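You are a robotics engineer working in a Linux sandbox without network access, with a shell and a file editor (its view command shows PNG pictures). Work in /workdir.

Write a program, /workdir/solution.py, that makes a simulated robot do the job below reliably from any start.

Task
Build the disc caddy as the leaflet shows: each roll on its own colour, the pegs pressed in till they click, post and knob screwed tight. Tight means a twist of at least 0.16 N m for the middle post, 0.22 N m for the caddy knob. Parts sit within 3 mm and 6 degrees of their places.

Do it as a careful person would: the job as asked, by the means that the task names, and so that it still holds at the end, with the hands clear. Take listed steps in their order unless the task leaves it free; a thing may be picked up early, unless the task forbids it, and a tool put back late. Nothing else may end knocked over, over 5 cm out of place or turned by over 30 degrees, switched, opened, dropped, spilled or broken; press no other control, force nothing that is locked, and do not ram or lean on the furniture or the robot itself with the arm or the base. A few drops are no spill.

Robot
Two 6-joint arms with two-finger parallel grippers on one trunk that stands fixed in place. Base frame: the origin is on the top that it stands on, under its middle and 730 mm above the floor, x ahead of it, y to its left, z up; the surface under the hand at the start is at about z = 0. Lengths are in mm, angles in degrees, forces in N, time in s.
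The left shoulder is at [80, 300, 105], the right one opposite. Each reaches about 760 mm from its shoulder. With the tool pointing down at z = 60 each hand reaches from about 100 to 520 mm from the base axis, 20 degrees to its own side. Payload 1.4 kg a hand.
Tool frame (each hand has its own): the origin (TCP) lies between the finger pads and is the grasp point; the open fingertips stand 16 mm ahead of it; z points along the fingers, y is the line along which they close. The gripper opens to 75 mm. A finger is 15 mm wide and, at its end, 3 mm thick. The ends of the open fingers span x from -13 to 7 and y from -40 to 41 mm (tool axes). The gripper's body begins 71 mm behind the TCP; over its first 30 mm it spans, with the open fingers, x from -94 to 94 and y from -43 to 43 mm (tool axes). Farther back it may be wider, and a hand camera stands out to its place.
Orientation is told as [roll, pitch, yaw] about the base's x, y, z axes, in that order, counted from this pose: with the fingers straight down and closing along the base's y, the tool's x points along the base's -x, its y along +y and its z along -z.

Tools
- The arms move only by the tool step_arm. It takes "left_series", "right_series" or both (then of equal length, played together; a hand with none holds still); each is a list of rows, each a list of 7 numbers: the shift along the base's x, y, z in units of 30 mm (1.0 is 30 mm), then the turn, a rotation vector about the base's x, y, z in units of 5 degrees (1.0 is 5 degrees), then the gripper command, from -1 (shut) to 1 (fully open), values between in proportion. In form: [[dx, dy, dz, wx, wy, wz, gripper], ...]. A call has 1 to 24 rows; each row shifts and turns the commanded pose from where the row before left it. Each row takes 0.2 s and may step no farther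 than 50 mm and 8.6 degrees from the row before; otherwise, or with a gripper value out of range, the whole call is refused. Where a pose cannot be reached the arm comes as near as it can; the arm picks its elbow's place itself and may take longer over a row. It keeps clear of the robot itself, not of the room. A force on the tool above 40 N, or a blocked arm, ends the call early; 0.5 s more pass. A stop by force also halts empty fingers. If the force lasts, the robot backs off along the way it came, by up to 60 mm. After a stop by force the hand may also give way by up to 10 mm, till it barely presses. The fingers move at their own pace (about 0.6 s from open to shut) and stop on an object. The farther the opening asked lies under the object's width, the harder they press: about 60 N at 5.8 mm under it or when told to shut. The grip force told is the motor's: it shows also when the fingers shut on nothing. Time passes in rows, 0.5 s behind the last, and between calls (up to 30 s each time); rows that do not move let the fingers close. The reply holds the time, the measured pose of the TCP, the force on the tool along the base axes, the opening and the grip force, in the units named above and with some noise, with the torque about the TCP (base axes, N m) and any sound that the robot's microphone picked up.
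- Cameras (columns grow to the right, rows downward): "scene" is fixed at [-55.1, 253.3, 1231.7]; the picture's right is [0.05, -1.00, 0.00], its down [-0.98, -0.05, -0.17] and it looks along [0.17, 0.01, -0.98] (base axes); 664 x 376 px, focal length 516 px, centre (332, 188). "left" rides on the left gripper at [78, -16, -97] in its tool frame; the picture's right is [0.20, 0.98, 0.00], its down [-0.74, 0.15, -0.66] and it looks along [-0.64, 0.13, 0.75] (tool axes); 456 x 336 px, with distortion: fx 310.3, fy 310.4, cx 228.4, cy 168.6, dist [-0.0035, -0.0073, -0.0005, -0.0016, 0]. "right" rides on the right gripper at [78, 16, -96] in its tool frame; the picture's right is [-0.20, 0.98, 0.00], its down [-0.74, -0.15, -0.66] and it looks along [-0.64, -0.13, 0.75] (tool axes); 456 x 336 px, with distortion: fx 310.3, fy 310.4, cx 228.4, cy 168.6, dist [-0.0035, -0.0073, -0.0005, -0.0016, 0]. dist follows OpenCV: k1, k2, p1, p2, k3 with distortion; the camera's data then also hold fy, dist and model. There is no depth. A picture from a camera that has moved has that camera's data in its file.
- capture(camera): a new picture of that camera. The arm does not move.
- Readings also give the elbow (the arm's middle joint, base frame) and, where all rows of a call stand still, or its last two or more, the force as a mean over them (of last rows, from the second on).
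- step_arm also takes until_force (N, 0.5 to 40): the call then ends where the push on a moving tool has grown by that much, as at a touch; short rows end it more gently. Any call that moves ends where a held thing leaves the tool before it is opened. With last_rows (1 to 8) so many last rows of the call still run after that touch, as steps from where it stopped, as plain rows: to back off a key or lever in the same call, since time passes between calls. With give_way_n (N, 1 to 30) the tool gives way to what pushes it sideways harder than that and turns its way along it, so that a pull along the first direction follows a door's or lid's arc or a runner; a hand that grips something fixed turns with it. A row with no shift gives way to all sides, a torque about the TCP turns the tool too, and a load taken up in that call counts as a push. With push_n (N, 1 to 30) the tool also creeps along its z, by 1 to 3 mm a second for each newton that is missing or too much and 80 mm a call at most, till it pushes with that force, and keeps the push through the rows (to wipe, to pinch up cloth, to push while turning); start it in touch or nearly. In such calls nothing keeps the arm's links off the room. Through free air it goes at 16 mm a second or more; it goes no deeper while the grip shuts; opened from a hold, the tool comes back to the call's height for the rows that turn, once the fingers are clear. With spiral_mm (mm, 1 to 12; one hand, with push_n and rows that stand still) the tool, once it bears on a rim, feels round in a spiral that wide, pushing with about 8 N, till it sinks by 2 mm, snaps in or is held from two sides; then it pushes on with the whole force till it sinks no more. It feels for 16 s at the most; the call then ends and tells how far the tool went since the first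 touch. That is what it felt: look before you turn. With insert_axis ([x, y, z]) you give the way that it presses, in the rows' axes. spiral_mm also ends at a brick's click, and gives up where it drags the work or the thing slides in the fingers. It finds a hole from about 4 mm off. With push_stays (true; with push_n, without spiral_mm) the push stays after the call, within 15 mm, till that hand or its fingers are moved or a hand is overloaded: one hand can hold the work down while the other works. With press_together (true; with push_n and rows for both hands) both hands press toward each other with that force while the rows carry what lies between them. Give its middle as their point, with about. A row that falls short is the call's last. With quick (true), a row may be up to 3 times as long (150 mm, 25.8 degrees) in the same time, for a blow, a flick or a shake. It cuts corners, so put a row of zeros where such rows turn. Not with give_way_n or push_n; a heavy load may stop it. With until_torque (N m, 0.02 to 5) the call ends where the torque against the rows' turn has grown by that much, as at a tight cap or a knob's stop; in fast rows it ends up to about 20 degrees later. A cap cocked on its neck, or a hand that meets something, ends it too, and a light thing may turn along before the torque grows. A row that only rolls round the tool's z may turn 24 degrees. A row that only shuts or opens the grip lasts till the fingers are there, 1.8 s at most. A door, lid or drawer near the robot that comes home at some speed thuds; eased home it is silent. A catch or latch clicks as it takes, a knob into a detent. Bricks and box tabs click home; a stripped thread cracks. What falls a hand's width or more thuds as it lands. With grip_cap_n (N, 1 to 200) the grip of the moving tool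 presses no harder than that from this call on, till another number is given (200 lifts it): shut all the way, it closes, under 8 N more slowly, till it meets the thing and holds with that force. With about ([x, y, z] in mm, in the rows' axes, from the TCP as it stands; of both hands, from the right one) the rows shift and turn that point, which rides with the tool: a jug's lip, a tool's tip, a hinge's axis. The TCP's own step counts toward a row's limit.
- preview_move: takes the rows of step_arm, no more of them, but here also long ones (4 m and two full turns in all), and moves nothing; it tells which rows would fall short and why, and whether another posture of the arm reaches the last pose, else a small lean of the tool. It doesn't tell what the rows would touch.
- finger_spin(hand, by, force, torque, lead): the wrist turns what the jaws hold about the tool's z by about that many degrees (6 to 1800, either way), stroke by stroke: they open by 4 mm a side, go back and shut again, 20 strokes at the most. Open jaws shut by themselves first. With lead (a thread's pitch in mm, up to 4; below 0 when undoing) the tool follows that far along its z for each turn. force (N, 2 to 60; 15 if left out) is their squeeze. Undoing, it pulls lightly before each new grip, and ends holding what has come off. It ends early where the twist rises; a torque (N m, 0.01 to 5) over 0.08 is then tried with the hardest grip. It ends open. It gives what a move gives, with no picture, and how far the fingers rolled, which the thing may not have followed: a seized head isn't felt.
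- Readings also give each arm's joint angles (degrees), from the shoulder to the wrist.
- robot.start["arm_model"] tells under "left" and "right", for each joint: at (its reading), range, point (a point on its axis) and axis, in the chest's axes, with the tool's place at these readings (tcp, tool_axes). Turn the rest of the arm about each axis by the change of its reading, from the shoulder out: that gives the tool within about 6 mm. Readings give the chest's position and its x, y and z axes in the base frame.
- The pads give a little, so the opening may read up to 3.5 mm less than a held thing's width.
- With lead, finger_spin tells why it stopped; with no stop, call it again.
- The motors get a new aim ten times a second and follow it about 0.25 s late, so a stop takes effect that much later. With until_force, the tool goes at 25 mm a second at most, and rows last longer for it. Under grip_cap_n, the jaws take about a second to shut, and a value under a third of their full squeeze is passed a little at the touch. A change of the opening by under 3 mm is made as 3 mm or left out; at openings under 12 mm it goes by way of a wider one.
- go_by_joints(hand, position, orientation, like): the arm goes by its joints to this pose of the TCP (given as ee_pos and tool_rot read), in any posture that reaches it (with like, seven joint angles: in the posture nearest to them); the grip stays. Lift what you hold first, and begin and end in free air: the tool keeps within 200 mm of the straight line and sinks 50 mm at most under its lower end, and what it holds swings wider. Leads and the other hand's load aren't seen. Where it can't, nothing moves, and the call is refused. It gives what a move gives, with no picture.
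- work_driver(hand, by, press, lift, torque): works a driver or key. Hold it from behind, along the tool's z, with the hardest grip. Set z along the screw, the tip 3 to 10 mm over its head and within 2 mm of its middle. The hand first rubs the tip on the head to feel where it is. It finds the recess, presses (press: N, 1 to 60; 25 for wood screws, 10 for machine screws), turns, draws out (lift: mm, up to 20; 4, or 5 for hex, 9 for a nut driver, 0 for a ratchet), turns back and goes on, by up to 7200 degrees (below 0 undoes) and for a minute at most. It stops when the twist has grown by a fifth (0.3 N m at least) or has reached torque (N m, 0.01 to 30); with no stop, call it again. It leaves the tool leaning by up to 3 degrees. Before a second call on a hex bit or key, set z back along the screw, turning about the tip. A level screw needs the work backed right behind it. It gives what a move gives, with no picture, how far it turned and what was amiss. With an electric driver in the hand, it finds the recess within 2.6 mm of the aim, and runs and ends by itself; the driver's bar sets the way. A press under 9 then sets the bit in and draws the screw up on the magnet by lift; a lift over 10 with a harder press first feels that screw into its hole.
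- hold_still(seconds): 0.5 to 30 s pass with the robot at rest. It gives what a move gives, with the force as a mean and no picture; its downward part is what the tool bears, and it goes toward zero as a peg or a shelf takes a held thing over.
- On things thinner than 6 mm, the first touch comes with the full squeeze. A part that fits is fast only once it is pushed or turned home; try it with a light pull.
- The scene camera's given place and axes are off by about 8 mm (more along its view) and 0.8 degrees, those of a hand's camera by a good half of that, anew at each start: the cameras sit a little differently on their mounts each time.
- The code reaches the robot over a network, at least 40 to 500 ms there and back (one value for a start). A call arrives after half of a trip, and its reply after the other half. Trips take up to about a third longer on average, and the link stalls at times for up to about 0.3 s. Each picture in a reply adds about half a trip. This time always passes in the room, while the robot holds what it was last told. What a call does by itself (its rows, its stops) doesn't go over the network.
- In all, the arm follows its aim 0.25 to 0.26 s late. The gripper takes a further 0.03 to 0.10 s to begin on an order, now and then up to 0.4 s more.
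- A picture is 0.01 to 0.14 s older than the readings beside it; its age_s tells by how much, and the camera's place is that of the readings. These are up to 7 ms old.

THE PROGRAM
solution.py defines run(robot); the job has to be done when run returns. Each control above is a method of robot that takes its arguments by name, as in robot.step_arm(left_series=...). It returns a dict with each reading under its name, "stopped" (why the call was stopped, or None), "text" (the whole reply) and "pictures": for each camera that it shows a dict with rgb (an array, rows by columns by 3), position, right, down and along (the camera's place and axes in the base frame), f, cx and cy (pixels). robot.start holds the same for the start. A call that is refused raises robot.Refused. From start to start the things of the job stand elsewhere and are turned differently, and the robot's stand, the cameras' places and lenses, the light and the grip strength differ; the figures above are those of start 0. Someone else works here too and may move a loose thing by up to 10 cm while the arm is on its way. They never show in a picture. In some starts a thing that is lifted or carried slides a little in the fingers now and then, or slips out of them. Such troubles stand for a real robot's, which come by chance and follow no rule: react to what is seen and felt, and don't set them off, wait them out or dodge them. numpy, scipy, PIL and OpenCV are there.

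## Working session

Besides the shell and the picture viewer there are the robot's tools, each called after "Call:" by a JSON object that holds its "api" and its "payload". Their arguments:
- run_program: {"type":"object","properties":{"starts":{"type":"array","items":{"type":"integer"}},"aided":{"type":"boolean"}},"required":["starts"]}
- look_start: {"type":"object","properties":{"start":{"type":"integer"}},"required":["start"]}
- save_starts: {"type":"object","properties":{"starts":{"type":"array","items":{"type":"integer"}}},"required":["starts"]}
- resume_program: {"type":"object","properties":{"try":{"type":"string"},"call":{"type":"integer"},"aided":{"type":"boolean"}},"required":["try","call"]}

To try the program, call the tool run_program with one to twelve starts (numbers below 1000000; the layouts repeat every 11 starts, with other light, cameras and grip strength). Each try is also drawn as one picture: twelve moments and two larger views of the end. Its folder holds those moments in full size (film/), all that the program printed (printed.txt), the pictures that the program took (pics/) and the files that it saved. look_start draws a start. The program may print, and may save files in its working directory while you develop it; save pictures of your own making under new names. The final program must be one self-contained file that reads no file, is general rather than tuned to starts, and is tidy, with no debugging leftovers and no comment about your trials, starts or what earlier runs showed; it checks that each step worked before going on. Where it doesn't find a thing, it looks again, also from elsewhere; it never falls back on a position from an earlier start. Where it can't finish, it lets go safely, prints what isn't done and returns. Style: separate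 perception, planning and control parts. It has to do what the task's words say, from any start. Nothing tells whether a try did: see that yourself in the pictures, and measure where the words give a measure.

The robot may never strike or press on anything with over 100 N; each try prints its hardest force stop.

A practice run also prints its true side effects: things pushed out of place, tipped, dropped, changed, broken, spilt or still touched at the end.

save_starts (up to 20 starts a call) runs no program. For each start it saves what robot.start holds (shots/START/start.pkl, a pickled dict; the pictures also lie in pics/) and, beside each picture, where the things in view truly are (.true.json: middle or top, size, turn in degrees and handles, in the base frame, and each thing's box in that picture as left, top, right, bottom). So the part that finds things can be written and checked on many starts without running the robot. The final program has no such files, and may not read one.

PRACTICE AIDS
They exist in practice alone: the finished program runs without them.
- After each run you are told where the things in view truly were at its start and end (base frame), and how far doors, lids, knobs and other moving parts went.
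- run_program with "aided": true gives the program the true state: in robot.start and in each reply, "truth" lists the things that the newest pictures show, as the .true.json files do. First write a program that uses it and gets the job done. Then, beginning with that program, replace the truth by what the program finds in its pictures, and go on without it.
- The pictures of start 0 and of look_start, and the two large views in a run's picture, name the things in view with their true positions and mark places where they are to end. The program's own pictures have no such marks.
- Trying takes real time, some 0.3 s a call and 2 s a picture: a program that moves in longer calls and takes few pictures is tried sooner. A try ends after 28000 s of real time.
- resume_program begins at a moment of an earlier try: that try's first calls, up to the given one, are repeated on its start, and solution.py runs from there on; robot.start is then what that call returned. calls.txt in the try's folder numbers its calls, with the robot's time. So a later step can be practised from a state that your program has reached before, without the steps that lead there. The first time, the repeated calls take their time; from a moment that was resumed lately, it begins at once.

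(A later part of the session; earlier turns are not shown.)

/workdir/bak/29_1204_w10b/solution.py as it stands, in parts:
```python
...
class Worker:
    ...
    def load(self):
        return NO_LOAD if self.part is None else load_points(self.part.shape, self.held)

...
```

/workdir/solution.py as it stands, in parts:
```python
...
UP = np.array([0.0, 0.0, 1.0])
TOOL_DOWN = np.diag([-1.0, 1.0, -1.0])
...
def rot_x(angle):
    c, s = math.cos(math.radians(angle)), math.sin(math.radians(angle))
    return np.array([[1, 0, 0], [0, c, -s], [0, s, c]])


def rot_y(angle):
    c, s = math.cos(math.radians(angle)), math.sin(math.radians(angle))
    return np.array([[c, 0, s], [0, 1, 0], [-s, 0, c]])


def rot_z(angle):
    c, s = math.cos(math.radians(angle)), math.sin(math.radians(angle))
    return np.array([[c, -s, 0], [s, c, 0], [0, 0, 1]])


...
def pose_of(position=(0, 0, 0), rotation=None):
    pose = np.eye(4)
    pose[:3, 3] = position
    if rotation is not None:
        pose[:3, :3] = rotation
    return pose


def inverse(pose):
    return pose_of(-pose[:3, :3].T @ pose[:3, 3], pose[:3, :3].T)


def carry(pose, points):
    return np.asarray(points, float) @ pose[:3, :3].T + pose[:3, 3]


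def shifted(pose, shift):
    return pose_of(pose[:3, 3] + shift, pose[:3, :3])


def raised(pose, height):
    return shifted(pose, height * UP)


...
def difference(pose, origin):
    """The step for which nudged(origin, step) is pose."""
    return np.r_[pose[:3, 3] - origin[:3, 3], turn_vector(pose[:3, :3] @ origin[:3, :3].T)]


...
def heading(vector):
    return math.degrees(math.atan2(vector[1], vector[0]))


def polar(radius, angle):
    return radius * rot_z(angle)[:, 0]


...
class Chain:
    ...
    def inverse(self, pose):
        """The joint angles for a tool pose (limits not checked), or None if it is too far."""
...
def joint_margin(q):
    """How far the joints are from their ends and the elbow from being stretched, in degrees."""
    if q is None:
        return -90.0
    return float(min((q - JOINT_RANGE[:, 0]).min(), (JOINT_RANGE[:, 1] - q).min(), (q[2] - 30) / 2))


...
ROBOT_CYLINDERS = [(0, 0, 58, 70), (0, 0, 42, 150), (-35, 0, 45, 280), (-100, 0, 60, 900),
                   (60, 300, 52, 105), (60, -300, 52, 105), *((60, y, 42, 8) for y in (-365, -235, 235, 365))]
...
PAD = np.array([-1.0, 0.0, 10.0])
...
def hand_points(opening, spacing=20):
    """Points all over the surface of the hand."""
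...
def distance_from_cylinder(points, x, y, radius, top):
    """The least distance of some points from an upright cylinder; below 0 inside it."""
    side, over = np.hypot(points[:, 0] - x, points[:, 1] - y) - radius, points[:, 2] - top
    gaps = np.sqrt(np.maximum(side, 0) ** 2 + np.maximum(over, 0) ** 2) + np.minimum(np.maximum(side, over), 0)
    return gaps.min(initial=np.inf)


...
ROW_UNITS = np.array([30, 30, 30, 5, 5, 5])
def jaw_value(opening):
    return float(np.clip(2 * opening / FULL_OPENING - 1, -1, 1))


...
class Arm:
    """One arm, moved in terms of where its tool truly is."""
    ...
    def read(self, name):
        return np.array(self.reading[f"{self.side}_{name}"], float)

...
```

Call:
{"api": "run_program", "payload": {"starts": [142,143,144,145,146,147,148,149,150,151,152,153]}}

```text
start 142: the program ran to its end; ended at 1322 s after 827 calls; force stops 0; side effects: none; picture: runs/064_start142/film.png
truly, at the start (base frame, mm): caddy base middle [297.0, 262.0, 18.0], turned -93.0 degrees; disc roll middle [290.0, 10.0, 24.0], turned 77.0 degrees; disc roll middle [125.0, 133.0, 24.0], turned 101.0 degrees; disc roll middle [273.0, 84.0, 24.0], turned 86.0 degrees; disc roll middle [187.0, 2.0, 24.0], turned 50.0 degrees; disc roll middle [384.0, 95.0, 24.0], turned 72.0 degrees; caddy lid middle [433.0, 531.0, 13.0], turned 90.0 degrees; brass collar middle [352.0, -2.0, 8.0], turned 79.0 degrees; guide peg middle [121.0, 588.0, 48.0], turned 108.0 degrees; guide peg middle [133.0, 550.0, 48.0], turned 108.0 degrees; guide peg middle [146.0, 512.0, 48.0], turned 108.0 degrees; guide peg middle [158.0, 474.0, 48.0], turned 108.0 degrees; middle post middle [436.0, -24.0, 72.0], turned 111.0 degrees; caddy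 knob middle [132.0, -75.0, 19.0], turned 62.0 degrees; blossom disc middle [381.0, -288.0, 35.0], turned -90.0 degrees; blossom disc middle [343.0, -288.0, 35.0], turned -90.0 degrees
truly, at the end (base frame, mm): caddy base middle [297.0, 262.0, 18.0], turned -93.0 degrees; disc roll middle [239.0, 265.0, 46.0], turned 0.0 degrees; disc roll middle [276.0, 209.0, 46.0], turned 89.0 degrees; disc roll middle [342.0, 225.0, 46.0], turned 133.0 degrees; disc roll middle [347.0, 293.0, 46.0], turned 116.0 degrees; disc roll middle [282.0, 317.0, 46.0], turned 170.0 degrees; caddy lid middle [297.0, 262.0, 127.0], turned 49.0 degrees; brass collar middle [296.0, 262.0, 148.0], turned 116.0 degrees; guide peg middle [347.0, 190.0, 64.0], turned -37.0 degrees; guide peg middle [244.0, 192.0, 64.0], turned -1.0 degrees; guide peg middle [213.0, 291.0, 64.0], turned -26.0 degrees; guide peg middle [381.0, 288.0, 64.0], turned 79.0 degrees; guide peg middle [289.0, 174.0, 64.0], turned 17.0 degrees; guide peg middle [210.0, 243.0, 64.0], turned 22.0 degrees; middle post middle [297.0, 262.0, 94.0], turned -156.0 degrees; caddy knob middle [67.0, -49.0, 19.0], turned 61.0 degrees
Trouble: stopped on the way: stopped in row 5 (left hand): the held thing left the tool; the commanded pose is now the measured one
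Trouble: the knob is not where it was
Trouble: the knob is out of reach
Trouble: the knob is out of reach
Trouble: the knob is out of reach
Trouble: the knob is out of reach
Trouble: the knob is out of reach
Trouble: the knob is out of reach
Trouble: the knob is out of reach
Stopped: too many attempts at one step
Not done: knob

start 143: the program ran to its end; ended at 1438 s after 943 calls; force stops 0; side effects: none; picture: runs/064_start143/film.png
truly, at the start (base frame, mm): caddy base middle [283.0, 427.0, 18.0], turned -92.0 degrees; disc roll middle [227.0, 147.0, 24.0], turned 96.0 degrees; disc roll middle [172.0, 244.0, 24.0], turned 96.0 degrees; disc roll middle [243.0, 248.0, 24.0], turned 85.0 degrees; disc roll middle [114.0, 126.0, 24.0], turned 86.0 degrees; disc roll middle [351.0, 251.0, 24.0], turned 100.0 degrees; caddy lid middle [321.0, 715.0, 13.0], turned 97.0 degrees; brass collar middle [365.0, 179.0, 8.0], turned 81.0 degrees; guide peg middle [72.0, 715.0, 48.0], turned 90.0 degrees; guide peg middle [72.0, 675.0, 48.0], turned 90.0 degrees; guide peg middle [72.0, 635.0, 48.0], turned 90.0 degrees; guide peg middle [72.0, 595.0, 48.0], turned 90.0 degrees; guide peg middle [72.0, 555.0, 48.0], turned 90.0 degrees; guide peg middle [120.0, 715.0, 48.0], turned 90.0 degrees; guide peg middle [120.0, 675.0, 48.0], turned 90.0 degrees; guide peg middle [120.0, 635.0, 48.0], turned 90.0 degrees
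truly, at the end (base frame, mm): caddy base middle [283.0, 427.0, 18.0], turned -92.0 degrees; disc roll middle [224.0, 429.0, 46.0], turned 127.0 degrees; disc roll middle [263.0, 372.0, 46.0], turned 104.0 degrees; disc roll middle [329.0, 391.0, 46.0], turned 105.0 degrees; disc roll middle [330.0, 458.0, 46.0], turned 159.0 degrees; disc roll middle [267.0, 483.0, 46.0], turned 176.0 degrees; caddy lid middle [283.0, 426.0, 127.0], turned 68.0 degrees; brass collar middle [283.0, 427.0, 148.0], turned 139.0 degrees; guide peg middle [367.0, 454.0, 64.0], turned -61.0 degrees; guide peg middle [237.0, 502.0, 64.0], turned 52.0 degrees; guide peg middle [197.0, 406.0, 64.0], turned 68.0 degrees; guide peg middle [276.0, 339.0, 64.0], turned 14.0 degrees; guide peg middle [365.0, 393.0, 64.0], turned 10.0 degrees; guide peg middle [340.0, 494.0, 64.0], turned -66.0 degrees; guide peg middle [283.0, 515.0, 65.0], turned 68.0 degrees; guide peg middle [199.0, 455.0, 65.0], turned 54.0 degrees
The caddy is built.

start 144: the program ran to its end; ended at 1422 s after 894 calls; force stops 0; side effects: none; picture: runs/064_start144/film.png
truly, at the start (base frame, mm): caddy base middle [271.0, 271.0, 18.0], turned -95.0 degrees; disc roll middle [274.0, -3.0, 24.0], turned 86.0 degrees; disc roll middle [100.0, 146.0, 24.0], turned 88.0 degrees; disc roll middle [259.0, 116.0, 24.0], turned 91.0 degrees; disc roll middle [122.0, 42.0, 24.0], turned 100.0 degrees; disc roll middle [364.0, 59.0, 24.0], turned 64.0 degrees; caddy lid middle [434.0, 539.0, 13.0], turned 82.0 degrees; brass collar middle [376.0, -11.0, 8.0], turned 64.0 degrees; guide peg middle [171.0, 600.0, 48.0], turned 96.0 degrees; guide peg middle [175.0, 561.0, 48.0], turned 96.0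 degrees; guide peg middle [179.0, 521.0, 48.0], turned 96.0 degrees; guide peg middle [183.0, 481.0, 48.0], turned 96.0 degrees; guide peg middle [219.0, 605.0, 48.0], turned 96.0 degrees; guide peg middle [223.0, 565.0, 48.0], turned 96.0 degrees; guide peg middle [227.0, 526.0, 48.0], turned 96.0 degrees; middle post middle [372.0, -87.0, 72.0], turned 75.0 degrees
truly, at the end (base frame, mm): caddy base middle [270.0, 271.0, 18.0], turned -95.0 degrees; disc roll middle [212.0, 275.0, 46.0], turned 6.0 degrees; disc roll middle [247.0, 218.0, 46.0], turned 129.0 degrees; disc roll middle [313.0, 233.0, 46.0], turned 134.0 degrees; disc roll middle [319.0, 301.0, 46.0], turned 170.0 degrees; disc roll middle [256.0, 327.0, 46.0], turned 165.0 degrees; caddy lid middle [270.0, 272.0, 127.0], turned 43.0 degrees; brass collar middle [271.0, 271.0, 148.0], turned 103.0 degrees; guide peg middle [319.0, 197.0, 64.0], turned 66.0 degrees; guide peg middle [215.0, 203.0, 65.0], turned 38.0 degrees; guide peg middle [188.0, 303.0, 64.0], turned 68.0 degrees; guide peg middle [275.0, 359.0, 64.0], turned 41.0 degrees; guide peg middle [356.0, 294.0, 64.0], turned 77.0 degrees; guide peg middle [350.0, 234.0, 64.0], turned 36.0 degrees; guide peg middle [259.0, 184.0, 64.0], turned 13.0 degrees; guide peg middle [184.0, 255.0, 64.0], turned -7.0 degrees
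The caddy is built.

start 145: the program ran to its end; ended at 1491 s after 887 calls; force stops 0; side effects: none; picture: runs/064_start145/film.png
truly, at the start (base frame, mm): caddy base middle [322.0, 357.0, 18.0], turned -95.0 degrees; disc roll middle [296.0, 115.0, 24.0], turned 97.0 degrees; disc roll middle [134.0, 224.0, 24.0], turned 99.0 degrees; disc roll middle [214.0, 187.0, 24.0], turned 93.0 degrees; disc roll middle [107.0, 121.0, 24.0], turned 54.0 degrees; disc roll middle [320.0, 184.0, 24.0], turned 91.0 degrees; caddy lid middle [427.0, 602.0, 13.0], turned 86.0 degrees; brass collar middle [354.0, 70.0, 8.0], turned 82.0 degrees; guide peg middle [164.0, 708.0, 48.0], turned 75.0 degrees; guide peg middle [154.0, 670.0, 48.0], turned 75.0 degrees; guide peg middle [144.0, 631.0, 48.0], turned 75.0 degrees; guide peg middle [133.0, 593.0, 48.0], turned 75.0 degrees; guide peg middle [123.0, 554.0, 48.0], turned 75.0 degrees; guide peg middle [211.0, 696.0, 48.0], turned 75.0 degrees; guide peg middle [200.0, 657.0, 48.0], turned 75.0 degrees; guide peg middle [190.0, 619.0, 48.0], turned 75.0 degrees
truly, at the end (base frame, mm): caddy base middle [322.0, 357.0, 18.0], turned -95.0 degrees; disc roll middle [264.0, 362.0, 46.0], turned -90.0 degrees; disc roll middle [299.0, 305.0, 46.0], turned -18.0 degrees; disc roll middle [365.0, 320.0, 46.0], turned 91.0 degrees; disc roll middle [372.0, 386.0, 46.0], turned 127.0 degrees; disc roll middle [309.0, 413.0, 46.0], turned 138.0 degrees; caddy lid middle [322.0, 357.0, 127.0], turned 59.0 degrees; brass collar middle [322.0, 356.0, 148.0], turned 125.0 degrees; guide peg middle [407.0, 380.0, 64.0], turned -67.0 degrees; guide peg middle [327.0, 445.0, 64.0], turned 57.0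 degrees; guide peg middle [240.0, 389.0, 65.0], turned 24.0 degrees; guide peg middle [267.0, 288.0, 64.0], turned 1.0 degrees; guide peg middle [370.0, 283.0, 64.0], turned -30.0 degrees; guide peg middle [383.0, 421.0, 64.0], turned 64.0 degrees; guide peg middle [280.0, 434.0, 64.0], turned 39.0 degrees; guide peg middle [235.0, 340.0, 65.0], turned 66.0 degrees
Trouble: stopped on the way: stopped in row 6 (left hand): the held thing left the tool; the commanded pose is now the measured one
The caddy is built.

start 146: the program ran to its end; ended at 1290 s after 900 calls; force stops 0; side effects: none; picture: runs/064_start146/film.png
truly, at the start (base frame, mm): caddy base middle [297.0, 276.0, 18.0], turned -91.0 degrees; disc roll middle [321.0, 17.0, 24.0], turned 86.0 degrees; disc roll middle [115.0, 109.0, 24.0], turned 126.0 degrees; disc roll middle [290.0, 112.0, 24.0], turned 83.0 degrees; disc roll middle [209.0, 62.0, 24.0], turned 102.0 degrees; disc roll middle [372.0, 121.0, 24.0], turned 73.0 degrees; caddy lid middle [401.0, 532.0, 13.0], turned 95.0 degrees; brass collar middle [393.0, 35.0, 8.0], turned 101.0 degrees; guide peg middle [146.0, 588.0, 48.0], turned 95.0 degrees; guide peg middle [149.0, 548.0, 48.0], turned 95.0 degrees; guide peg middle [153.0, 508.0, 48.0], turned 95.0 degrees; guide peg middle [156.0, 468.0, 48.0], turned 95.0 degrees; guide peg middle [194.0, 592.0, 48.0], turned 95.0 degrees; guide peg middle [197.0, 552.0, 48.0], turned 95.0 degrees; guide peg middle [201.0, 512.0, 48.0], turned 95.0 degrees; middle post middle [353.0, -58.0, 72.0], turned 91.0 degrees
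truly, at the end (base frame, mm): caddy base middle [296.0, 276.0, 18.0], turned -91.0 degrees; disc roll middle [238.0, 276.0, 46.0], turned 8.0 degrees; disc roll middle [277.0, 223.0, 46.0], turned 132.0 degrees; disc roll middle [342.0, 241.0, 46.0], turned 127.0 degrees; disc roll middle [345.0, 308.0, 46.0], turned 164.0 degrees; disc roll middle [280.0, 331.0, 46.0], turned 173.0 degrees; caddy lid middle [297.0, 276.0, 127.0], turned 61.0 degrees; brass collar middle [297.0, 276.0, 148.0], turned 134.0 degrees; guide peg middle [353.0, 344.0, 65.0], turned 59.0 degrees; guide peg middle [249.0, 351.0, 64.0], turned 40.0 degrees; guide peg middle [211.0, 254.0, 64.0], turned 1.0 degrees; guide peg middle [291.0, 188.0, 64.0], turned 3.0 degrees; guide peg middle [378.0, 244.0, 65.0], turned 72.0 degrees; guide peg middle [380.0, 304.0, 64.0], turned 57.0 degrees; guide peg middle [295.0, 365.0, 65.0], turned 41.0 degrees; guide peg middle [212.0, 303.0, 64.0], turned -24.0 degrees
The caddy is built.

start 147: the program ran to its end; ended at 1447 s after 885 calls; force stops 0; side effects: none; picture: runs/064_start147/film.png
truly, at the start (base frame, mm): caddy base middle [318.0, 265.0, 18.0], turned -88.0 degrees; disc roll middle [307.0, -5.0, 24.0], turned 89.0 degrees; disc roll middle [124.0, 135.0, 24.0], turned 84.0 degrees; disc roll middle [205.0, 107.0, 24.0], turned 104.0 degrees; disc roll middle [221.0, -4.0, 24.0], turned 100.0 degrees; disc roll middle [295.0, 74.0, 24.0], turned 96.0 degrees; caddy lid middle [432.0, 516.0, 13.0], turned 93.0 degrees; brass collar middle [397.0, 6.0, 8.0], turned 122.0 degrees; guide peg middle [105.0, 447.0, 48.0], turned 66.0 degrees; middle post middle [336.0, -73.0, 72.0], turned 68.0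 degrees; caddy knob middle [136.0, 35.0, 19.0], turned 66.0 degrees; blossom disc middle [381.0, -288.0, 35.0], turned -90.0 degrees; blossom disc middle [343.0, -288.0, 35.0], turned -90.0 degrees; blossom disc middle [305.0, -288.0, 35.0], turned -90.0 degrees; blossom disc middle [362.0, -188.0, 35.0], turned -90.0 degrees; blossom rack middle [305.0, -288.0, 12.0], turned -90.0 degrees
truly, at the end (base frame, mm): caddy base middle [318.0, 265.0, 18.0], turned -88.0 degrees; disc roll middle [259.0, 263.0, 46.0], turned 15.0 degrees; disc roll middle [301.0, 210.0, 46.0], turned 126.0 degrees; disc roll middle [366.0, 234.0, 46.0], turned 88.0 degrees; disc roll middle [363.0, 302.0, 46.0], turned 163.0 degrees; disc roll middle [298.0, 319.0, 46.0], turned -148.0 degrees; caddy lid middle [318.0, 265.0, 127.0], turned 60.0 degrees; brass collar middle [318.0, 265.0, 148.0], turned 147.0 degrees; guide peg middle [399.0, 298.0, 64.0], turned 21.0 degrees; guide peg middle [375.0, 197.0, 64.0], turned -27.0 degrees; guide peg middle [271.0, 190.0, 64.0], turned -39.0 degrees; guide peg middle [232.0, 286.0, 64.0], turned 19.0 degrees; guide peg middle [311.0, 353.0, 64.0], turned -35.0 degrees; guide peg middle [402.0, 238.0, 64.0], turned 6.0 degrees; guide peg middle [318.0, 177.0, 64.0], turned -23.0 degrees; guide peg middle [234.0, 238.0, 64.0], turned -21.0 degrees
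The caddy is built.

start 148: the program ran to its end; ended at 1306 s after 876 calls; force stops 0; side effects: none; picture: runs/064_start148/film.png
truly, at the start (base frame, mm): caddy base middle [298.0, 257.0, 18.0], turned -81.0 degrees; disc roll middle [337.0, -38.0, 24.0], turned 119.0 degrees; disc roll middle [122.0, 160.0, 24.0], turned 117.0 degrees; disc roll middle [252.0, 74.0, 24.0], turned 88.0 degrees; disc roll middle [156.0, 62.0, 24.0], turned 56.0 degrees; disc roll middle [370.0, 69.0, 24.0], turned 111.0 degrees; caddy lid middle [414.0, 531.0, 13.0], turned 82.0 degrees; brass collar middle [436.0, 86.0, 8.0], turned 100.0 degrees; guide peg middle [184.0, 581.0, 48.0], turned 58.0 degrees; guide peg middle [163.0, 548.0, 48.0], turned 58.0 degrees; guide peg middle [141.0, 514.0, 48.0], turned 58.0 degrees; guide peg middle [120.0, 480.0, 48.0], turned 58.0 degrees; guide peg middle [98.0, 447.0, 48.0], turned 58.0 degrees; middle post middle [437.0, -74.0, 72.0], turned 79.0 degrees; caddy knob middle [176.0, -55.0, 19.0], turned 89.0 degrees; blossom disc middle [381.0, -288.0, 35.0], turned -90.0 degrees
truly, at the end (base frame, mm): caddy base middle [298.0, 257.0, 18.0], turned -81.0 degrees; disc roll middle [241.0, 249.0, 46.0], turned 39.0 degrees; disc roll middle [289.0, 201.0, 46.0], turned 153.0 degrees; disc roll middle [350.0, 232.0, 46.0], turned 68.0 degrees; disc roll middle [339.0, 299.0, 46.0], turned 126.0 degrees; disc roll middle [271.0, 310.0, 46.0], turned -136.0 degrees; caddy lid middle [298.0, 257.0, 127.0], turned 40.0 degrees; brass collar middle [298.0, 257.0, 148.0], turned 102.0 degrees; guide peg middle [375.0, 300.0, 64.0], turned -8.0 degrees; guide peg middle [362.0, 197.0, 64.0], turned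 -28.0 degrees; guide peg middle [261.0, 177.0, 64.0], turned -42.0 degrees; guide peg middle [210.0, 268.0, 64.0], turned -70.0 degrees; guide peg middle [281.0, 344.0, 64.0], turned -38.0 degrees; guide peg middle [384.0, 240.0, 64.0], turned 16.0 degrees; guide peg middle [308.0, 169.0, 64.0], turned -26.0 degrees; guide peg middle [218.0, 220.0, 64.0], turned -25.0 degrees
The caddy is built.

start 149: the program ran to its end; ended at 1367 s after 1022 calls; force stops 0; side effects: none; picture: runs/064_start149/film.png
truly, at the start (base frame, mm): caddy base middle [248.0, 312.0, 18.0], turned -97.0 degrees; disc roll middle [270.0, 44.0, 24.0], turned 84.0 degrees; disc roll middle [156.0, 136.0, 24.0], turned 78.0 degrees; disc roll middle [254.0, 148.0, 24.0], turned 94.0 degrees; disc roll middle [190.0, 52.0, 24.0], turned 84.0 degrees; disc roll middle [374.0, 140.0, 24.0], turned 101.0 degrees; caddy lid middle [385.0, 576.0, 13.0], turned 86.0 degrees; brass collar middle [352.0, 52.0, 8.0], turned 107.0 degrees; guide peg middle [95.0, 658.0, 48.0], turned 104.0 degrees; guide peg middle [105.0, 619.0, 48.0], turned 104.0 degrees; guide peg middle [114.0, 581.0, 48.0], turned 104.0 degrees; guide peg middle [124.0, 542.0, 48.0], turned 104.0 degrees; guide peg middle [134.0, 503.0, 48.0], turned 104.0 degrees; guide peg middle [141.0, 670.0, 48.0], turned 104.0 degrees; guide peg middle [151.0, 631.0, 48.0], turned 104.0 degrees; guide peg middle [161.0, 592.0, 48.0], turned 104.0 degrees
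truly, at the end (base frame, mm): caddy base middle [248.0, 312.0, 18.0], turned -97.0 degrees; disc roll middle [190.0, 318.0, 46.0], turned -98.0 degrees; disc roll middle [222.0, 259.0, 46.0], turned 64.0 degrees; disc roll middle [289.0, 272.0, 46.0], turned 130.0 degrees; disc roll middle [299.0, 339.0, 46.0], turned 141.0 degrees; disc roll middle [237.0, 369.0, 46.0], turned -172.0 degrees; caddy lid middle [248.0, 312.0, 127.0], turned 49.0 degrees; brass collar middle [248.0, 312.0, 148.0], turned 159.0 degrees; guide peg middle [294.0, 236.0, 64.0], turned 75.0 degrees; guide peg middle [190.0, 245.0, 64.0], turned 29.0 degrees; guide peg middle [167.0, 347.0, 64.0], turned 88.0 degrees; guide peg middle [256.0, 400.0, 64.0], turned 36.0 degrees; guide peg middle [334.0, 332.0, 64.0], turned -73.0 degrees; guide peg middle [327.0, 271.0, 64.0], turned 44.0 degrees; guide peg middle [234.0, 225.0, 64.0], turned 9.0 degrees; guide peg middle [161.0, 298.0, 64.0], turned -6.0 degrees
The caddy is built.

start 150: the program ran to its end; ended at 1353 s after 867 calls; force stops 0; side effects: none; picture: runs/064_start150/film.png
truly, at the start (base frame, mm): caddy base middle [281.0, 265.0, 18.0], turned -92.0 degrees; disc roll middle [305.0, 21.0, 24.0], turned 81.0 degrees; disc roll middle [94.0, 136.0, 24.0], turned 126.0 degrees; disc roll middle [303.0, 98.0, 24.0], turned 82.0 degrees; disc roll middle [195.0, -8.0, 24.0], turned 98.0 degrees; disc roll middle [392.0, 84.0, 24.0], turned 108.0 degrees; caddy lid middle [406.0, 522.0, 13.0], turned 89.0 degrees; guide peg middle [151.0, 477.0, 48.0], turned 69.0 degrees; caddy knob middle [183.0, -99.0, 19.0], turned 108.0 degrees; blossom disc middle [381.0, -288.0, 35.0], turned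 -90.0 degrees; blossom disc middle [343.0, -288.0, 35.0], turned -90.0 degrees; blossom disc middle [305.0, -288.0, 35.0], turned -90.0 degrees; blossom rack middle [305.0, -288.0, 12.0], turned -90.0 degrees; blossom disc middle [362.0, -188.0, 35.0], turned -90.0 degrees; blossom disc middle [267.0, -288.0, 35.0], turned -90.0 degrees; blossom disc middle [324.0, -188.0, 35.0], turned -90.0 degrees
truly, at the end (base frame, mm): caddy base middle [281.0, 265.0, 18.0], turned -92.0 degrees; disc roll middle [223.0, 266.0, 46.0], turned -2.0 degrees; disc roll middle [262.0, 212.0, 46.0], turned 173.0 degrees; disc roll middle [326.0, 230.0, 46.0], turned 128.0 degrees; disc roll middle [329.0, 299.0, 46.0], turned 165.0 degrees; disc roll middle [264.0, 320.0, 46.0], turned -152.0 degrees; caddy lid middle [281.0, 265.0, 127.0], turned 46.0 degrees; brass collar middle [281.0, 266.0, 148.0], turned 147.0 degrees; guide peg middle [365.0, 293.0, 64.0], turned 80.0 degrees; guide peg middle [281.0, 354.0, 64.0], turned 26.0 degrees; guide peg middle [197.0, 293.0, 64.0], turned -53.0 degrees; guide peg middle [229.0, 194.0, 64.0], turned 14.0 degrees; guide peg middle [333.0, 194.0, 65.0], turned -15.0 degrees; guide peg middle [234.0, 340.0, 64.0], turned 0.0 degrees; guide peg middle [195.0, 244.0, 64.0], turned -41.0 degrees; guide peg middle [274.0, 177.0, 64.0], turned -17.0 degrees
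The caddy is built.

start 151: the program ran to its end; ended at 1413 s after 887 calls; force stops 0; side effects: none; picture: runs/064_start151/film.png
truly, at the start (base frame, mm): caddy base middle [283.0, 153.0, 18.0], turned -83.0 degrees; disc roll middle [295.0, -97.0, 24.0], turned 89.0 degrees; disc roll middle [106.0, 83.0, 24.0], turned 96.0 degrees; disc roll middle [264.0, -15.0, 24.0], turned 115.0 degrees; disc roll middle [159.0, -103.0, 24.0], turned 69.0 degrees; disc roll middle [368.0, -12.0, 24.0], turned 88.0 degrees; caddy lid middle [419.0, 441.0, 13.0], turned 86.0 degrees; brass collar middle [385.0, -79.0, 8.0], turned 109.0 degrees; guide peg middle [146.0, 507.0, 48.0], turned 112.0 degrees; guide peg middle [161.0, 470.0, 48.0], turned 112.0 degrees; guide peg middle [207.0, 359.0, 48.0], turned 112.0 degrees; guide peg middle [190.0, 525.0, 48.0], turned 112.0 degrees; guide peg middle [205.0, 488.0, 48.0], turned 112.0 degrees; guide peg middle [251.0, 377.0, 48.0], turned 112.0 degrees; middle post middle [316.0, -195.0, 72.0], turned 84.0 degrees; caddy knob middle [261.0, -208.0, 19.0], turned 105.0 degrees
truly, at the end (base frame, mm): caddy base middle [282.0, 153.0, 18.0], turned -82.0 degrees; disc roll middle [224.0, 147.0, 46.0], turned 16.0 degrees; disc roll middle [272.0, 97.0, 46.0], turned 116.0 degrees; disc roll middle [334.0, 127.0, 46.0], turned 105.0 degrees; disc roll middle [324.0, 193.0, 46.0], turned 78.0 degrees; disc roll middle [258.0, 205.0, 46.0], turned -152.0 degrees; caddy lid middle [282.0, 153.0, 127.0], turned 13.0 degrees; brass collar middle [282.0, 153.0, 148.0], turned 98.0 degrees; guide peg middle [327.0, 229.0, 64.0], turned 80.0 degrees; guide peg middle [224.0, 220.0, 64.0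], turned 50.0 degrees; guide peg middle [201.0, 118.0, 64.0], turned -1.0 degrees; guide peg middle [291.0, 66.0, 64.0], turned -11.0 degrees; guide peg middle [369.0, 134.0, 64.0], turned 16.0 degrees; guide peg middle [361.0, 194.0, 64.0], turned 112.0 degrees; guide peg middle [268.0, 241.0, 64.0], turned 42.0 degrees; guide peg middle [195.0, 166.0, 64.0], turned 3.0 degrees
Trouble: the green roll is not where it was
The caddy is built.

start 152: the program ran to its end; ended at 1633 s after 1066 calls; force stops 0; side effects: none; picture: runs/064_start152/film.png
truly, at the start (base frame, mm): caddy base middle [260.0, 47.0, 18.0], turned -88.0 degrees; disc roll middle [294.0, -179.0, 24.0], turned 75.0 degrees; disc roll middle [154.0, -114.0, 24.0], turned 102.0 degrees; disc roll middle [291.0, -107.0, 24.0], turned 88.0 degrees; disc roll middle [168.0, -195.0, 24.0], turned 83.0 degrees; disc roll middle [396.0, -104.0, 24.0], turned 94.0 degrees; caddy lid middle [482.0, 301.0, 13.0], turned 99.0 degrees; brass collar middle [375.0, -166.0, 8.0], turned 85.0 degrees; guide peg middle [200.0, 376.0, 48.0], turned 74.0 degrees; guide peg middle [189.0, 338.0, 48.0], turned 74.0 degrees; guide peg middle [177.0, 299.0, 48.0], turned 74.0 degrees; guide peg middle [166.0, 261.0, 48.0], turned 74.0 degrees; guide peg middle [155.0, 222.0, 48.0], turned 74.0 degrees; guide peg middle [246.0, 362.0, 48.0], turned 74.0 degrees; guide peg middle [235.0, 324.0, 48.0], turned 74.0 degrees; guide peg middle [223.0, 286.0, 48.0], turned 74.0 degrees
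truly, at the end (base frame, mm): caddy base middle [260.0, 47.0, 18.0], turned -88.0 degrees; disc roll middle [203.0, 46.0, 46.0], turned 146.0 degrees; disc roll middle [245.0, -9.0, 46.0], turned 50.0 degrees; disc roll middle [309.0, 15.0, 46.0], turned 74.0 degrees; disc roll middle [307.0, 83.0, 46.0], turned 85.0 degrees; disc roll middle [241.0, 102.0, 47.0], turned 62.0 degrees; caddy lid middle [261.0, 47.0, 127.0], turned 48.0 degrees; brass collar middle [261.0, 47.0, 148.0], turned 132.0 degrees; guide peg middle [343.0, 80.0, 64.0], turned -44.0 degrees; guide peg middle [317.0, -21.0, 65.0], turned 13.0 degrees; guide peg middle [213.0, -27.0, 64.0], turned -37.0 degrees; guide peg middle [175.0, 69.0, 65.0], turned -30.0 degrees; guide peg middle [255.0, 135.0, 64.0], turned 118.0 degrees; guide peg middle [344.0, 19.0, 64.0], turned -102.0 degrees; guide peg middle [260.0, -41.0, 64.0], turned -19.0 degrees; guide peg middle [176.0, 21.0, 64.0], turned -19.0 degrees
Trouble: stopped on the way: stopped in row 6 (left hand): the held thing left the tool; the commanded pose is now the measured one
The caddy is built.

start 153: the program ran to its end; ended at 1267 s after 887 calls; force stops 0; side effects: none; picture: runs/064_start153/film.png
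truly, at the start (base frame, mm): caddy base middle [297.0, 262.0, 18.0], turned -93.0 degrees; disc roll middle [290.0, 10.0, 24.0], turned 77.0 degrees; disc roll middle [125.0, 133.0, 24.0], turned 101.0 degrees; disc roll middle [273.0, 84.0, 24.0], turned 86.0 degrees; disc roll middle [187.0, 2.0, 24.0], turned 50.0 degrees; disc roll middle [384.0, 95.0, 24.0], turned 72.0 degrees; caddy lid middle [433.0, 531.0, 13.0], turned 90.0 degrees; brass collar middle [352.0, -2.0, 8.0], turned 79.0 degrees; guide peg middle [121.0, 588.0, 48.0], turned 108.0 degrees; guide peg middle [133.0, 550.0, 48.0], turned 108.0 degrees; guide peg middle [146.0, 512.0, 48.0], turned 108.0 degrees; guide peg middle [158.0, 474.0, 48.0], turned 108.0 degrees; guide peg middle [170.0, 436.0, 48.0], turned 108.0 degrees; guide peg middle [167.0, 603.0, 48.0], turned 108.0 degrees; guide peg middle [179.0, 565.0, 48.0], turned 108.0 degrees; guide peg middle [191.0, 527.0, 48.0], turned 108.0 degrees
truly, at the end (base frame, mm): caddy base middle [297.0, 262.0, 18.0], turned -93.0 degrees; disc roll middle [238.0, 264.0, 46.0], turned -1.0 degrees; disc roll middle [275.0, 208.0, 46.0], turned 132.0 degrees; disc roll middle [340.0, 226.0, 46.0], turned 133.0 degrees; disc roll middle [345.0, 293.0, 46.0], turned 117.0 degrees; disc roll middle [282.0, 318.0, 46.0], turned 169.0 degrees; caddy lid middle [297.0, 262.0, 127.0], turned 49.0 degrees; brass collar middle [296.0, 262.0, 148.0], turned 115.0 degrees; guide peg middle [347.0, 190.0, 64.0], turned -39.0 degrees; guide peg middle [243.0, 192.0, 64.0], turned 40.0 degrees; guide peg middle [213.0, 291.0, 64.0], turned -23.0 degrees; guide peg middle [298.0, 350.0, 64.0], turned 52.0 degrees; guide peg middle [355.0, 328.0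, 65.0], turned 63.0 degrees; guide peg middle [381.0, 288.0, 64.0], turned 78.0 degrees; guide peg middle [378.0, 227.0, 64.0], turned 43.0 degrees; guide peg middle [289.0, 174.0, 64.0], turned 17.0 degrees
The caddy is built.
```

```bash
cd /workdir && md5sum solution.py bak/solution_final1.py && ls runs/064_start142 && ls runs/064_start142/pics | tail -8 && cat fake.py | head -90
```

```text
82705a875e1eae2659ebeef17c42577c  solution.py
82705a875e1eae2659ebeef17c42577c  bak/solution_final1.py
calls.txt
film
film.png
pics
printed.txt
solution.py
848_right.json
848_right.png
850_right.json
850_right.png
852_right.json
852_right.png
854_right.json
854_right.png
"""Kinematic stand-in for the robot: true poses instead of pictures; checks reach and clearances along all paths."""
exec(open('/workdir/dev.py').read())
import time
LAY={}
def layout(s):
    T={}
    for f in glob.glob(f'/workdir/shots/{s}/pics/*.true.json'):
        for t in json.load(open(f))['things']: T[(t['name'],*np.round(t['centre'][:2]).tolist())]=t
    g=lambda n:[np.array(t['centre'][:2]) for k,t in T.items() if k[0]==n]
    yaw=[t['yaw'] for k,t in T.items() if k[0]=='caddy base'][0]
    P=np.array(g('guide peg')); ry=[t['yaw'] for k,t in T.items() if k[0]=='guide peg'][0]
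    loc=np.c_[P,np.zeros(len(P))]@rot_z(ry); c=rot_z(ry)@[loc[:,0].max()-80,(loc[:,1].max()+loc[:,1].min())/2,0]
    col=g('brass collar')[0]; rolls=g('disc roll')
    PK={0:((350,84),(227,68)),1:((372,-87),(248,-73)),2:((429,42),(287,11)),8:((316,-195),(261,-208)),9:((400,-290),(230,-280))}
    post,knob=PK.get(s,((col[0]+30,min(col[1],min(r[1] for r in rolls))-70),(270,min(col[1],min(r[1] for r in rolls))-75)))
    return dict(base=standing(g('caddy base')[0],yaw+180),rack=standing(c,ry),rolls=rolls,lid=g('caddy lid')[0],collar=col,post=post,knob=knob)
class Fake:
    class Refused(Exception): pass
    def __init__(s,start):
        s.start=pickle.load(open(f'/workdir/shots/{start}/start.pkl','rb')); s.r={k:v for k,v in s.start.items() if k!='pictures'}; s.t=0; s.job=None; s.worst={}; s.tag=''; s.calls=0; s.turns=0
    def capture(s,camera): s.t+=.5; return s.start
    def preview_move(s,**k): s.t+=.3; s.previews=getattr(s,'previews',0)+1; return dict(text='')
    def step_arm(s,**k):
        side='left' if 'left_series' in k else 'right'; r=dict(s.r); ch=Chain(side); s.calls+=1
        P=pose_of(r[side+'_ee_pos'],Rotation.from_euler('xyz',r[side+'_tool_rot'],degrees=True).as_matrix()@TOOL_DOWN); r["stopped"]=r["heard"]=None; r["text"]=""
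        w=[x for x in (s.job.builder,s.job.helper) if x.arm.side==side][0]; rows=k[side+'_series']; op=(rows[-1][6]+1)*37.5
        if op==0 and r[side+'_opening']>1: op=r[side+'_opening'] if w.part else s.width(w)
        for row in rows:
            st=np.array(row[:6])*[30,30,30,5,5,5]
            assert length(st[:3])<50 and length(st[3:])<8.6,st
            P=nudged(P,st); q=ch.inverse(P); m=joint_margin(q); s.low('joint',m)
            if s.job.world.base.pose is not None and st.any():
                near=[p for p in s.job.world.parts if p.pose is not None and not (p.mounted and length(carry(P,PAD)-p.position-p.kind.grip_height*UP)>40) and length((carry(P,PAD)-p.position)[:2])<45]
                pl=w.planner(*near); s.pl,s.P,s.pts=pl,P,hand_points(round(op),7); s.low('hand',pl.clearance(P,s.pts))
                if w.part is not None and length((carry(P,w.held[:3,3])-w.seat[:3,3])[:2])>15 and carry(P,w.held[:3,3])[2]>25: s.pts=load_points(w.part.shape,w.held); s.low('load',pl.clearance(P,load_points(w.part.shape,w.held)))
        if 'spiral_mm' in k: P=raised(P,-w.gap); r['heard']='snap'
        if 'until_torque' in k and w.part is None:
            s.turns+=1
            if s.turns%3==0: r['stopped']='torque'
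        r[side+'_wrist_torque']=[0,0,.5]; r[side+'_opening']=op
        r[side+'_ee_pos']=P[:3,3].tolist(); r[side+'_tool_rot']=Rotation.from_matrix(P[:3,:3]@TOOL_DOWN).as_euler('xyz',degrees=True).tolist()
        s.t+=len(rows)*.2+.9; s.r=r; return r
    def width(s,w):
        pad=carry(w.arm.tool,PAD)
        for p in s.job.world.parts:
            if p.pose is not None and length(pad-p.position-p.kind.grip_height*UP)<12: return p.kind.grip_width-1
        return 0
    def low(s,what,v):
        if v<s.worst.get(what,(99,))[0]: s.worst[what]=(round(v,1),s.tag,s.calls)+((s.why(),) if what!='joint' and v<5 else ())
    def why(s):
        import traceback
        pl,P=s.pl,s.P; pts=carry(P,s.pts); sh,el,wr=pl.model.links(pl.model.angles(P)); d={'own':distance_from_link(pts,sh,el)-38}; pts=np.vstack([pts,carry(wr,WRIST_MOTOR)])
        d['other']=distance_from_link(pts,*pl.other_upper_arm)-103; d['room']=pl.world.room.clearance(pts)
        for c in pl.cylinders: d[str(c.round().astype(int).tolist())]=distance_from_cylinder(pts,*c)
        return min(d,key=d.get),P[:3,3].round().tolist(),'>'.join(f.name for f in traceback.extract_stack() if f.name in 'pick bring put_down park rise scan calibrate hover lower sink_to go screw_tight start_thread'.split())
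def patch(L,robot,verbose):
    g=globals()
    def nt(*a):
        if a[0]=='=====': robot.tag=a[1]
        if verbose and a[0] in verbose: print('   ',*a)
    g['note']=nt; g['checkpoint']=lambda *a,**k:None
    g['find_mount']=lambda v,m,o:m
    g['colour_cast']=lambda v:np.zeros(3)
    Arm.press=lambda a,p,f:setattr(a,'clicked',True)
    g['search_base']=lambda *a:(L['base'],1)
    def calibrate(self,centre):
        self.rise(); self.arm.set_jaws(75); v=self.views_from(self.planner().calibration_poses(centre,8)); len(v)<6 and print("cal",len(v),end=" ")
        if self.world.base.pose is None: self.world.set_base(L['base'])
        self.arm.calibrated=True; return v
    Worker.calibrate=calibrate
    def take_in(w,views):
        if w.rack.pose is None:
            w.set_rack(L['rack'])
            for p,x in zip([*w.rolls.values(),w.post,w.lid,w.collar,w.knob],[*L['rolls'],L['post'],L['lid'],L['collar'],L['knob']]): p.pose=standing(x)
            w.room.left+=15; w.room.leaflet_foot[:]=np.where(abs(w.room.ys-L['base'][1,3]+40)<200,max(L['base'][0,3]+125,420),520); w.footprints=[t.position[:2] for t in w.things()]
            w.room.leaflet_foot[w.room.ys>L['base'][1,3]+160]=2000
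            for x,y,r,_ in w.cylinders(): k=abs(w.room.ys-y)<r+20; w.room.leaflet_foot[k]=np.maximum(w.room.leaflet_foot[k],x+r+15)
    World.take_in=take_in
    World.locate=lambda w,v,p,r=0:p.pose
    
    World.locate_base=lambda w,v,load=None:w.base.pose
    World.locate_held=lambda w,v,t,p,h:h
    def seated(w,v,p,gap): p.pose=w.base.pose@pose_of(p.seat); return p.pose,np.zeros(6)
    World.locate_seated=seated
def simulate(s,verbose=(),change=None):
    robot=Fake(s); L=layout(s%11)
    if change: change(L)
    patch(L,robot,verbose); t0=time.time(); job=robot.job=Job(robot)
    try: job.build()
    except Trouble as e: print('   gave up',robot.tag,e)
```

View /workdir/runs/064_start142/film.png

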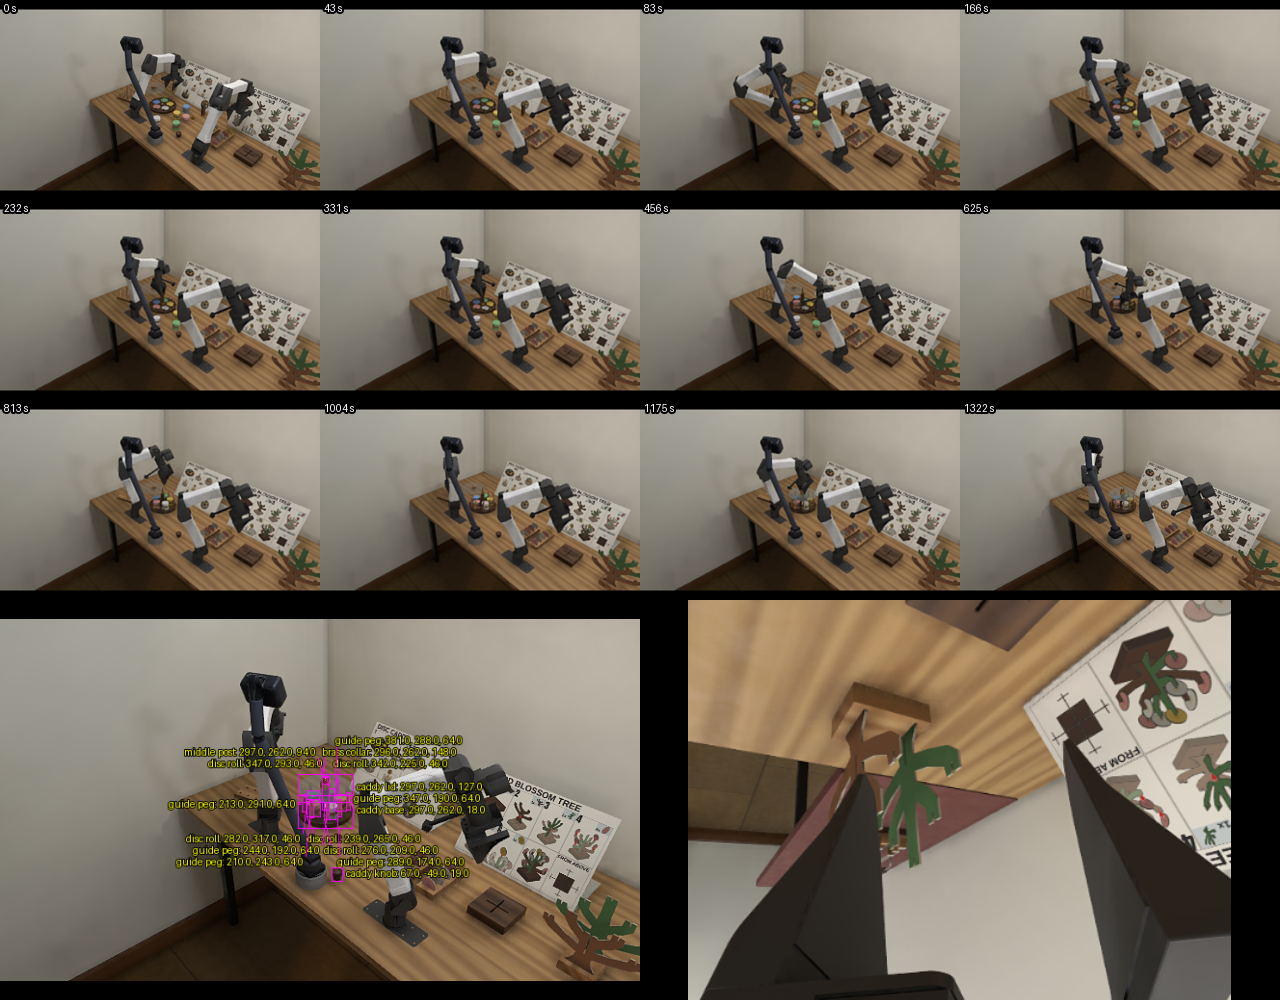

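```bash
cd /workdir && tail -12 fake.py; cat dev.py | head -30; tail -60 runs/064_start142/calls.txt | cut -c1-110 | awk 'NR%3==0'
```

```text
    World.locate_held=lambda w,v,t,p,h:h
    def seated(w,v,p,gap): p.pose=w.base.pose@pose_of(p.seat); return p.pose,np.zeros(6)
    World.locate_seated=seated
def simulate(s,verbose=(),change=None):
    robot=Fake(s); L=layout(s%11)
    if change: change(L)
    patch(L,robot,verbose); t0=time.time(); job=robot.job=Job(robot)
    try: job.build()
    except Trouble as e: print('   gave up',robot.tag,e)
    job.clear_hand(job.builder); job.clear_hand(job.helper); print(s,'t',round(robot.t),'calls',robot.calls,'pv',getattr(robot,'previews',0),'cpu',round(time.time()-t0),robot.worst,flush=True); return job
if __name__=='__main__':
    for s in sys.argv[1].split(','): simulate(int(s),sys.argv[2:])
import glob, pickle, sys, json
for f in sorted(glob.glob('/workdir/src/*.py')): exec(compile(open(f).read(),f,'exec'))
from mont import montage, bgr
np.set_printoptions(precision=2,suppress=True,linewidth=170)
def draw(view,items,scale=2,crop=None,gain=1):
    im=cv2.resize(np.clip(view.rgb[:,:,::-1]*gain,0,255).astype(np.uint8),None,fx=scale,fy=scale,interpolation=cv2.INTER_CUBIC)
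    for k,it in enumerate(items):
        px=it if isinstance(it,np.ndarray) else outline(view,it[0],it[1],spacing=max(1.5,6/scale)).pixels
        for u in px: cv2.circle(im,tuple(np.round((u+.5)*scale-.5).astype(int)),0 if scale<3 else 1,[(0,0,255),(0,255,0),(255,255,0),(255,0,255)][k%4],-1)
    if crop is not None:
        c,w,h=crop; c=(np.array(c)*scale).astype(int); im=cv2.copyMakeBorder(im,h,h,w,w,0)[max(c[1]+h//2,0):,max(c[0]+w//2,0):][:h,:w]
    return im
def load_views(run):
    start,LOG=pickle.load(open(f'/workdir/runs/{run}/log.pkl','rb')); V={}; last=None
    files=sorted(f for f in glob.glob(f'/workdir/runs/{run}/pics/*.png') if not f.split('/')[-1].startswith('000'))
    files.sort(key=lambda f:int(f.split('/')[-1].split('_')[0])); files=files[len(files)-sum(e['kind']=='capture' for e in LOG):]
    for e in LOG:
        if e['kind']=='capture': last=e
        if e['kind']=='view':
            side=e['side']; m=dict(last['meta'][side]); m['rgb']=cv2.imread(files[last['pic']-1])[:,:,::-1]
            v=View(m,e['mount']); v.hide(c.reshape(8,3) for c in hand_sections(e['opening'],HAND_BOXES[:1])); v.angles=e['angles']; v.pose=e['pose']; v.e=e; v.n=last['n']; v.index=e['pic']; V[e['pic']]=v
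    return start,LOG,V
def note(*a): print(*a)
def load_ck(run,name,n=None):
    class U(pickle.Unpickler):
        def persistent_load(s,n): return globals()[n]
    job,extra=U(open(f'/workdir/runs/{run}/ck_{name}.pkl','rb')).load()
    kinds={k.name:k for k in [POST,PEG,LID,COLLAR,KNOB,*ROLLS.values()]}
    for p in job.world.parts: p.kind=kinds[p.kind.name]; p.shape=p.kind.shape
    job.world.base.shape=BASE_SHAPE; job.world.rack.shape=RACK_SHAPE
770 1233.1 s capture
773 1238.3 s step_arm
776 1244.0 s step_arm
779 1246.8 s capture
782 1260.8 s step_arm
785 1263.5 s capture
788 1267.9 s step_arm
791 1270.8 s capture
794 1275.2 s step_arm
797 1278.0 s capture
800 1283.6 s preview_move
803 1289.4 s preview_move
806 1290.8 s preview_move
809 1295.7 s preview_move
812 1300.8 s preview_move
815 1305.5 s preview_move
818 1306.9 s preview_move
821 1311.8 s preview_move
824 1316.3 s preview_move
827 1322.1 s step_arm
```

```bash
cd /workdir && cat p_self.py | head -50; sed -n 60,100p devlog.py
```

```text
import pickle, re
def note(*a): pass
def run(robot):
    rng=np.random.default_rng(0); out=[]
    arm=Arm(robot,'left'); ch=arm.chain
    arm.glide(tool_pose((330,300,200),0,0))
    n=0
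    while n<900:
        bearing=rng.uniform(-95,95); pitch=rng.choice([0,8,16,24,32,40,-8,-16,-24]); tw=rng.uniform(-115,115); z=rng.choice([12,40,62,75,90,130,170,220])
        poses=[tool_pose(ch.foot*[1,1,0]+polar(r,bearing)+z*UP,bearing+tw,pitch) for r in np.arange(260,50,-10)]
        qs=[ch.inverse(p) for p in poses]; ok=[joint_margin(q)>1 for q in qs]
        if not ok[0]: continue
        k=ok.index(False) if False in ok else len(ok); poses=poses[:k]
        if k<3: continue
        n+=1
        ps=[arm.command]+poses
        rows=[[*(difference(b,a)/[30,30,30,5,5,5]).tolist(),-0.7] for a,b in zip(ps,ps[1:])]
        try: t=robot.preview_move(left_series=rows)['text']
        except robot.Refused as e: t='REFUSED '+str(e)
        out.append((bearing,pitch,tw,z,poses,t))
    pickle.dump(out,open('self.pkl','wb'))
    print(out[0][-1][:600]); print([o[-1] for o in out if 'body' in o[-1]][0][:900])
def checkpoint(job, name, **extra):
    arms = [job.builder.arm, job.helper.arm]; robot = job.robot; readings = [a.reading for a in arms]; job.robot = None
    for a in arms: a.robot = None; a.reading = {k: v for k, v in a.reading.items() if k != 'pictures'}
    class P(_pk.Pickler):
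        def persistent_id(s, o): return o.__name__ if isinstance(o, type) and globals().get(o.__name__) is o and o.__module__ == Job.__module__ else None
    with open(f'ck_{name}.pkl', 'wb') as f: P(f).dump((job, extra))
    job.robot = robot
    for a, d in zip(arms, readings): a.robot = robot; a.reading = d
    note('CHECKPOINT', name, 'call', _Proxy.calls + _Proxy.base)
def restore(robot, run, name):
    class U(_pk.Unpickler):
        def persistent_load(s, n): return globals()[n]
    job, extra = U(open(f'/workdir/runs/{run}/ck_{name}.pkl', 'rb')).load()
    kinds = {k.name: k for k in [POST, PEG, LID, COLLAR, KNOB, *ROLLS.values()]}
    for p in job.world.parts: p.kind = kinds[p.kind.name]; p.shape = p.kind.shape
    job.world.base.shape = BASE_SHAPE; job.world.rack.shape = RACK_SHAPE; job.robot = robot
    job.world.room.__dict__.setdefault('berth', 12.0)
    for a in (job.builder.arm, job.helper.arm): a.robot = robot; a.reading = robot.start
    return job, extra
_Job = Job.__init__
def _job_init(s, robot):
    if not RESUME: _Job(s, robot)
Job.__init__ = _job_init
def resumed(robot, job):
    if not RESUME: return job
    _Proxy.base = RESUME[2]
    job = restore(robot, *RESUME[:2])[0]
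    if job.world.base.pose is not None: Job.survey = lambda s: None
    return job
```

```bash
cd /workdir && cat > p_mast.py <<'P'
import pickle
def note(*a): pass
def run(robot):
    out=[]
    for side in ('left','right'):
        arm=Arm(robot,side); ch=arm.chain; hand=hand_points(52,7)
        for foot in ((67,-49),(85,0),(40,-75)):
            for yaw,pitch,roll in itertools.product(range(-180,180,15),range(-60,76,15),(0,-20,20)):
                R=rot_z(yaw)@rot_x(roll)@rot_y(-pitch)@TOOL_DOWN
                pose=pose_of(np.r_[foot,25]-R@PAD,R); q=ch.inverse(pose)
                if joint_margin(q)<2.5: continue
                pts=carry(pose,hand); cl=min(distance_from_cylinder(pts,*c) for c in ROBOT_CYLINDERS)
                if cl<0 or pts[:,2].min()<1.5: continue
                via=shifted(pose,polar(120,heading(np.r_[foot,0]))+60*UP)
                ps=[arm.command,via,raised(pose,15),pose]
                rows=[[*(difference(b,a)/ROW_UNITS).tolist(),jaw_value(52)] for a,b in zip(ps,ps[1:])]
                try: t=robot.preview_move(**{side+'_series':rows})['text']
                except robot.Refused as e: t='REFUSED '+str(e)
                out.append((side,foot,yaw,pitch,roll,cl,joint_margin(q),t))
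    pickle.dump(out,open('mast.pkl','wb')); print(len(out))
P
cat src/00* src/10* src/20* src/25* src/30* src/33* src/35* src/50* src/60* p_mast.py > solution.py
python - <<'P'
exec(open('/workdir/solution.py').read())
import pickle
class R:
    start=pickle.load(open('/workdir/shots/10/start.pkl','rb'))
    class Refused(Exception): pass
    def preview_move(s,**k): return dict(text='')
import os; os.chdir('/workdir/tmp'); run(R())
o=pickle.load(open('mast.pkl','rb'))
from collections import Counter
print(Counter((x[0],x[1]) for x in o))
P
```

```text
169
Counter({('left', (85, 0)): 41, ('right', (85, 0)): 41, ('right', (40, -75)): 35, ('right', (67, -49)): 34, ('left', (67, -49)): 14, ('left', (40, -75)): 4})
```

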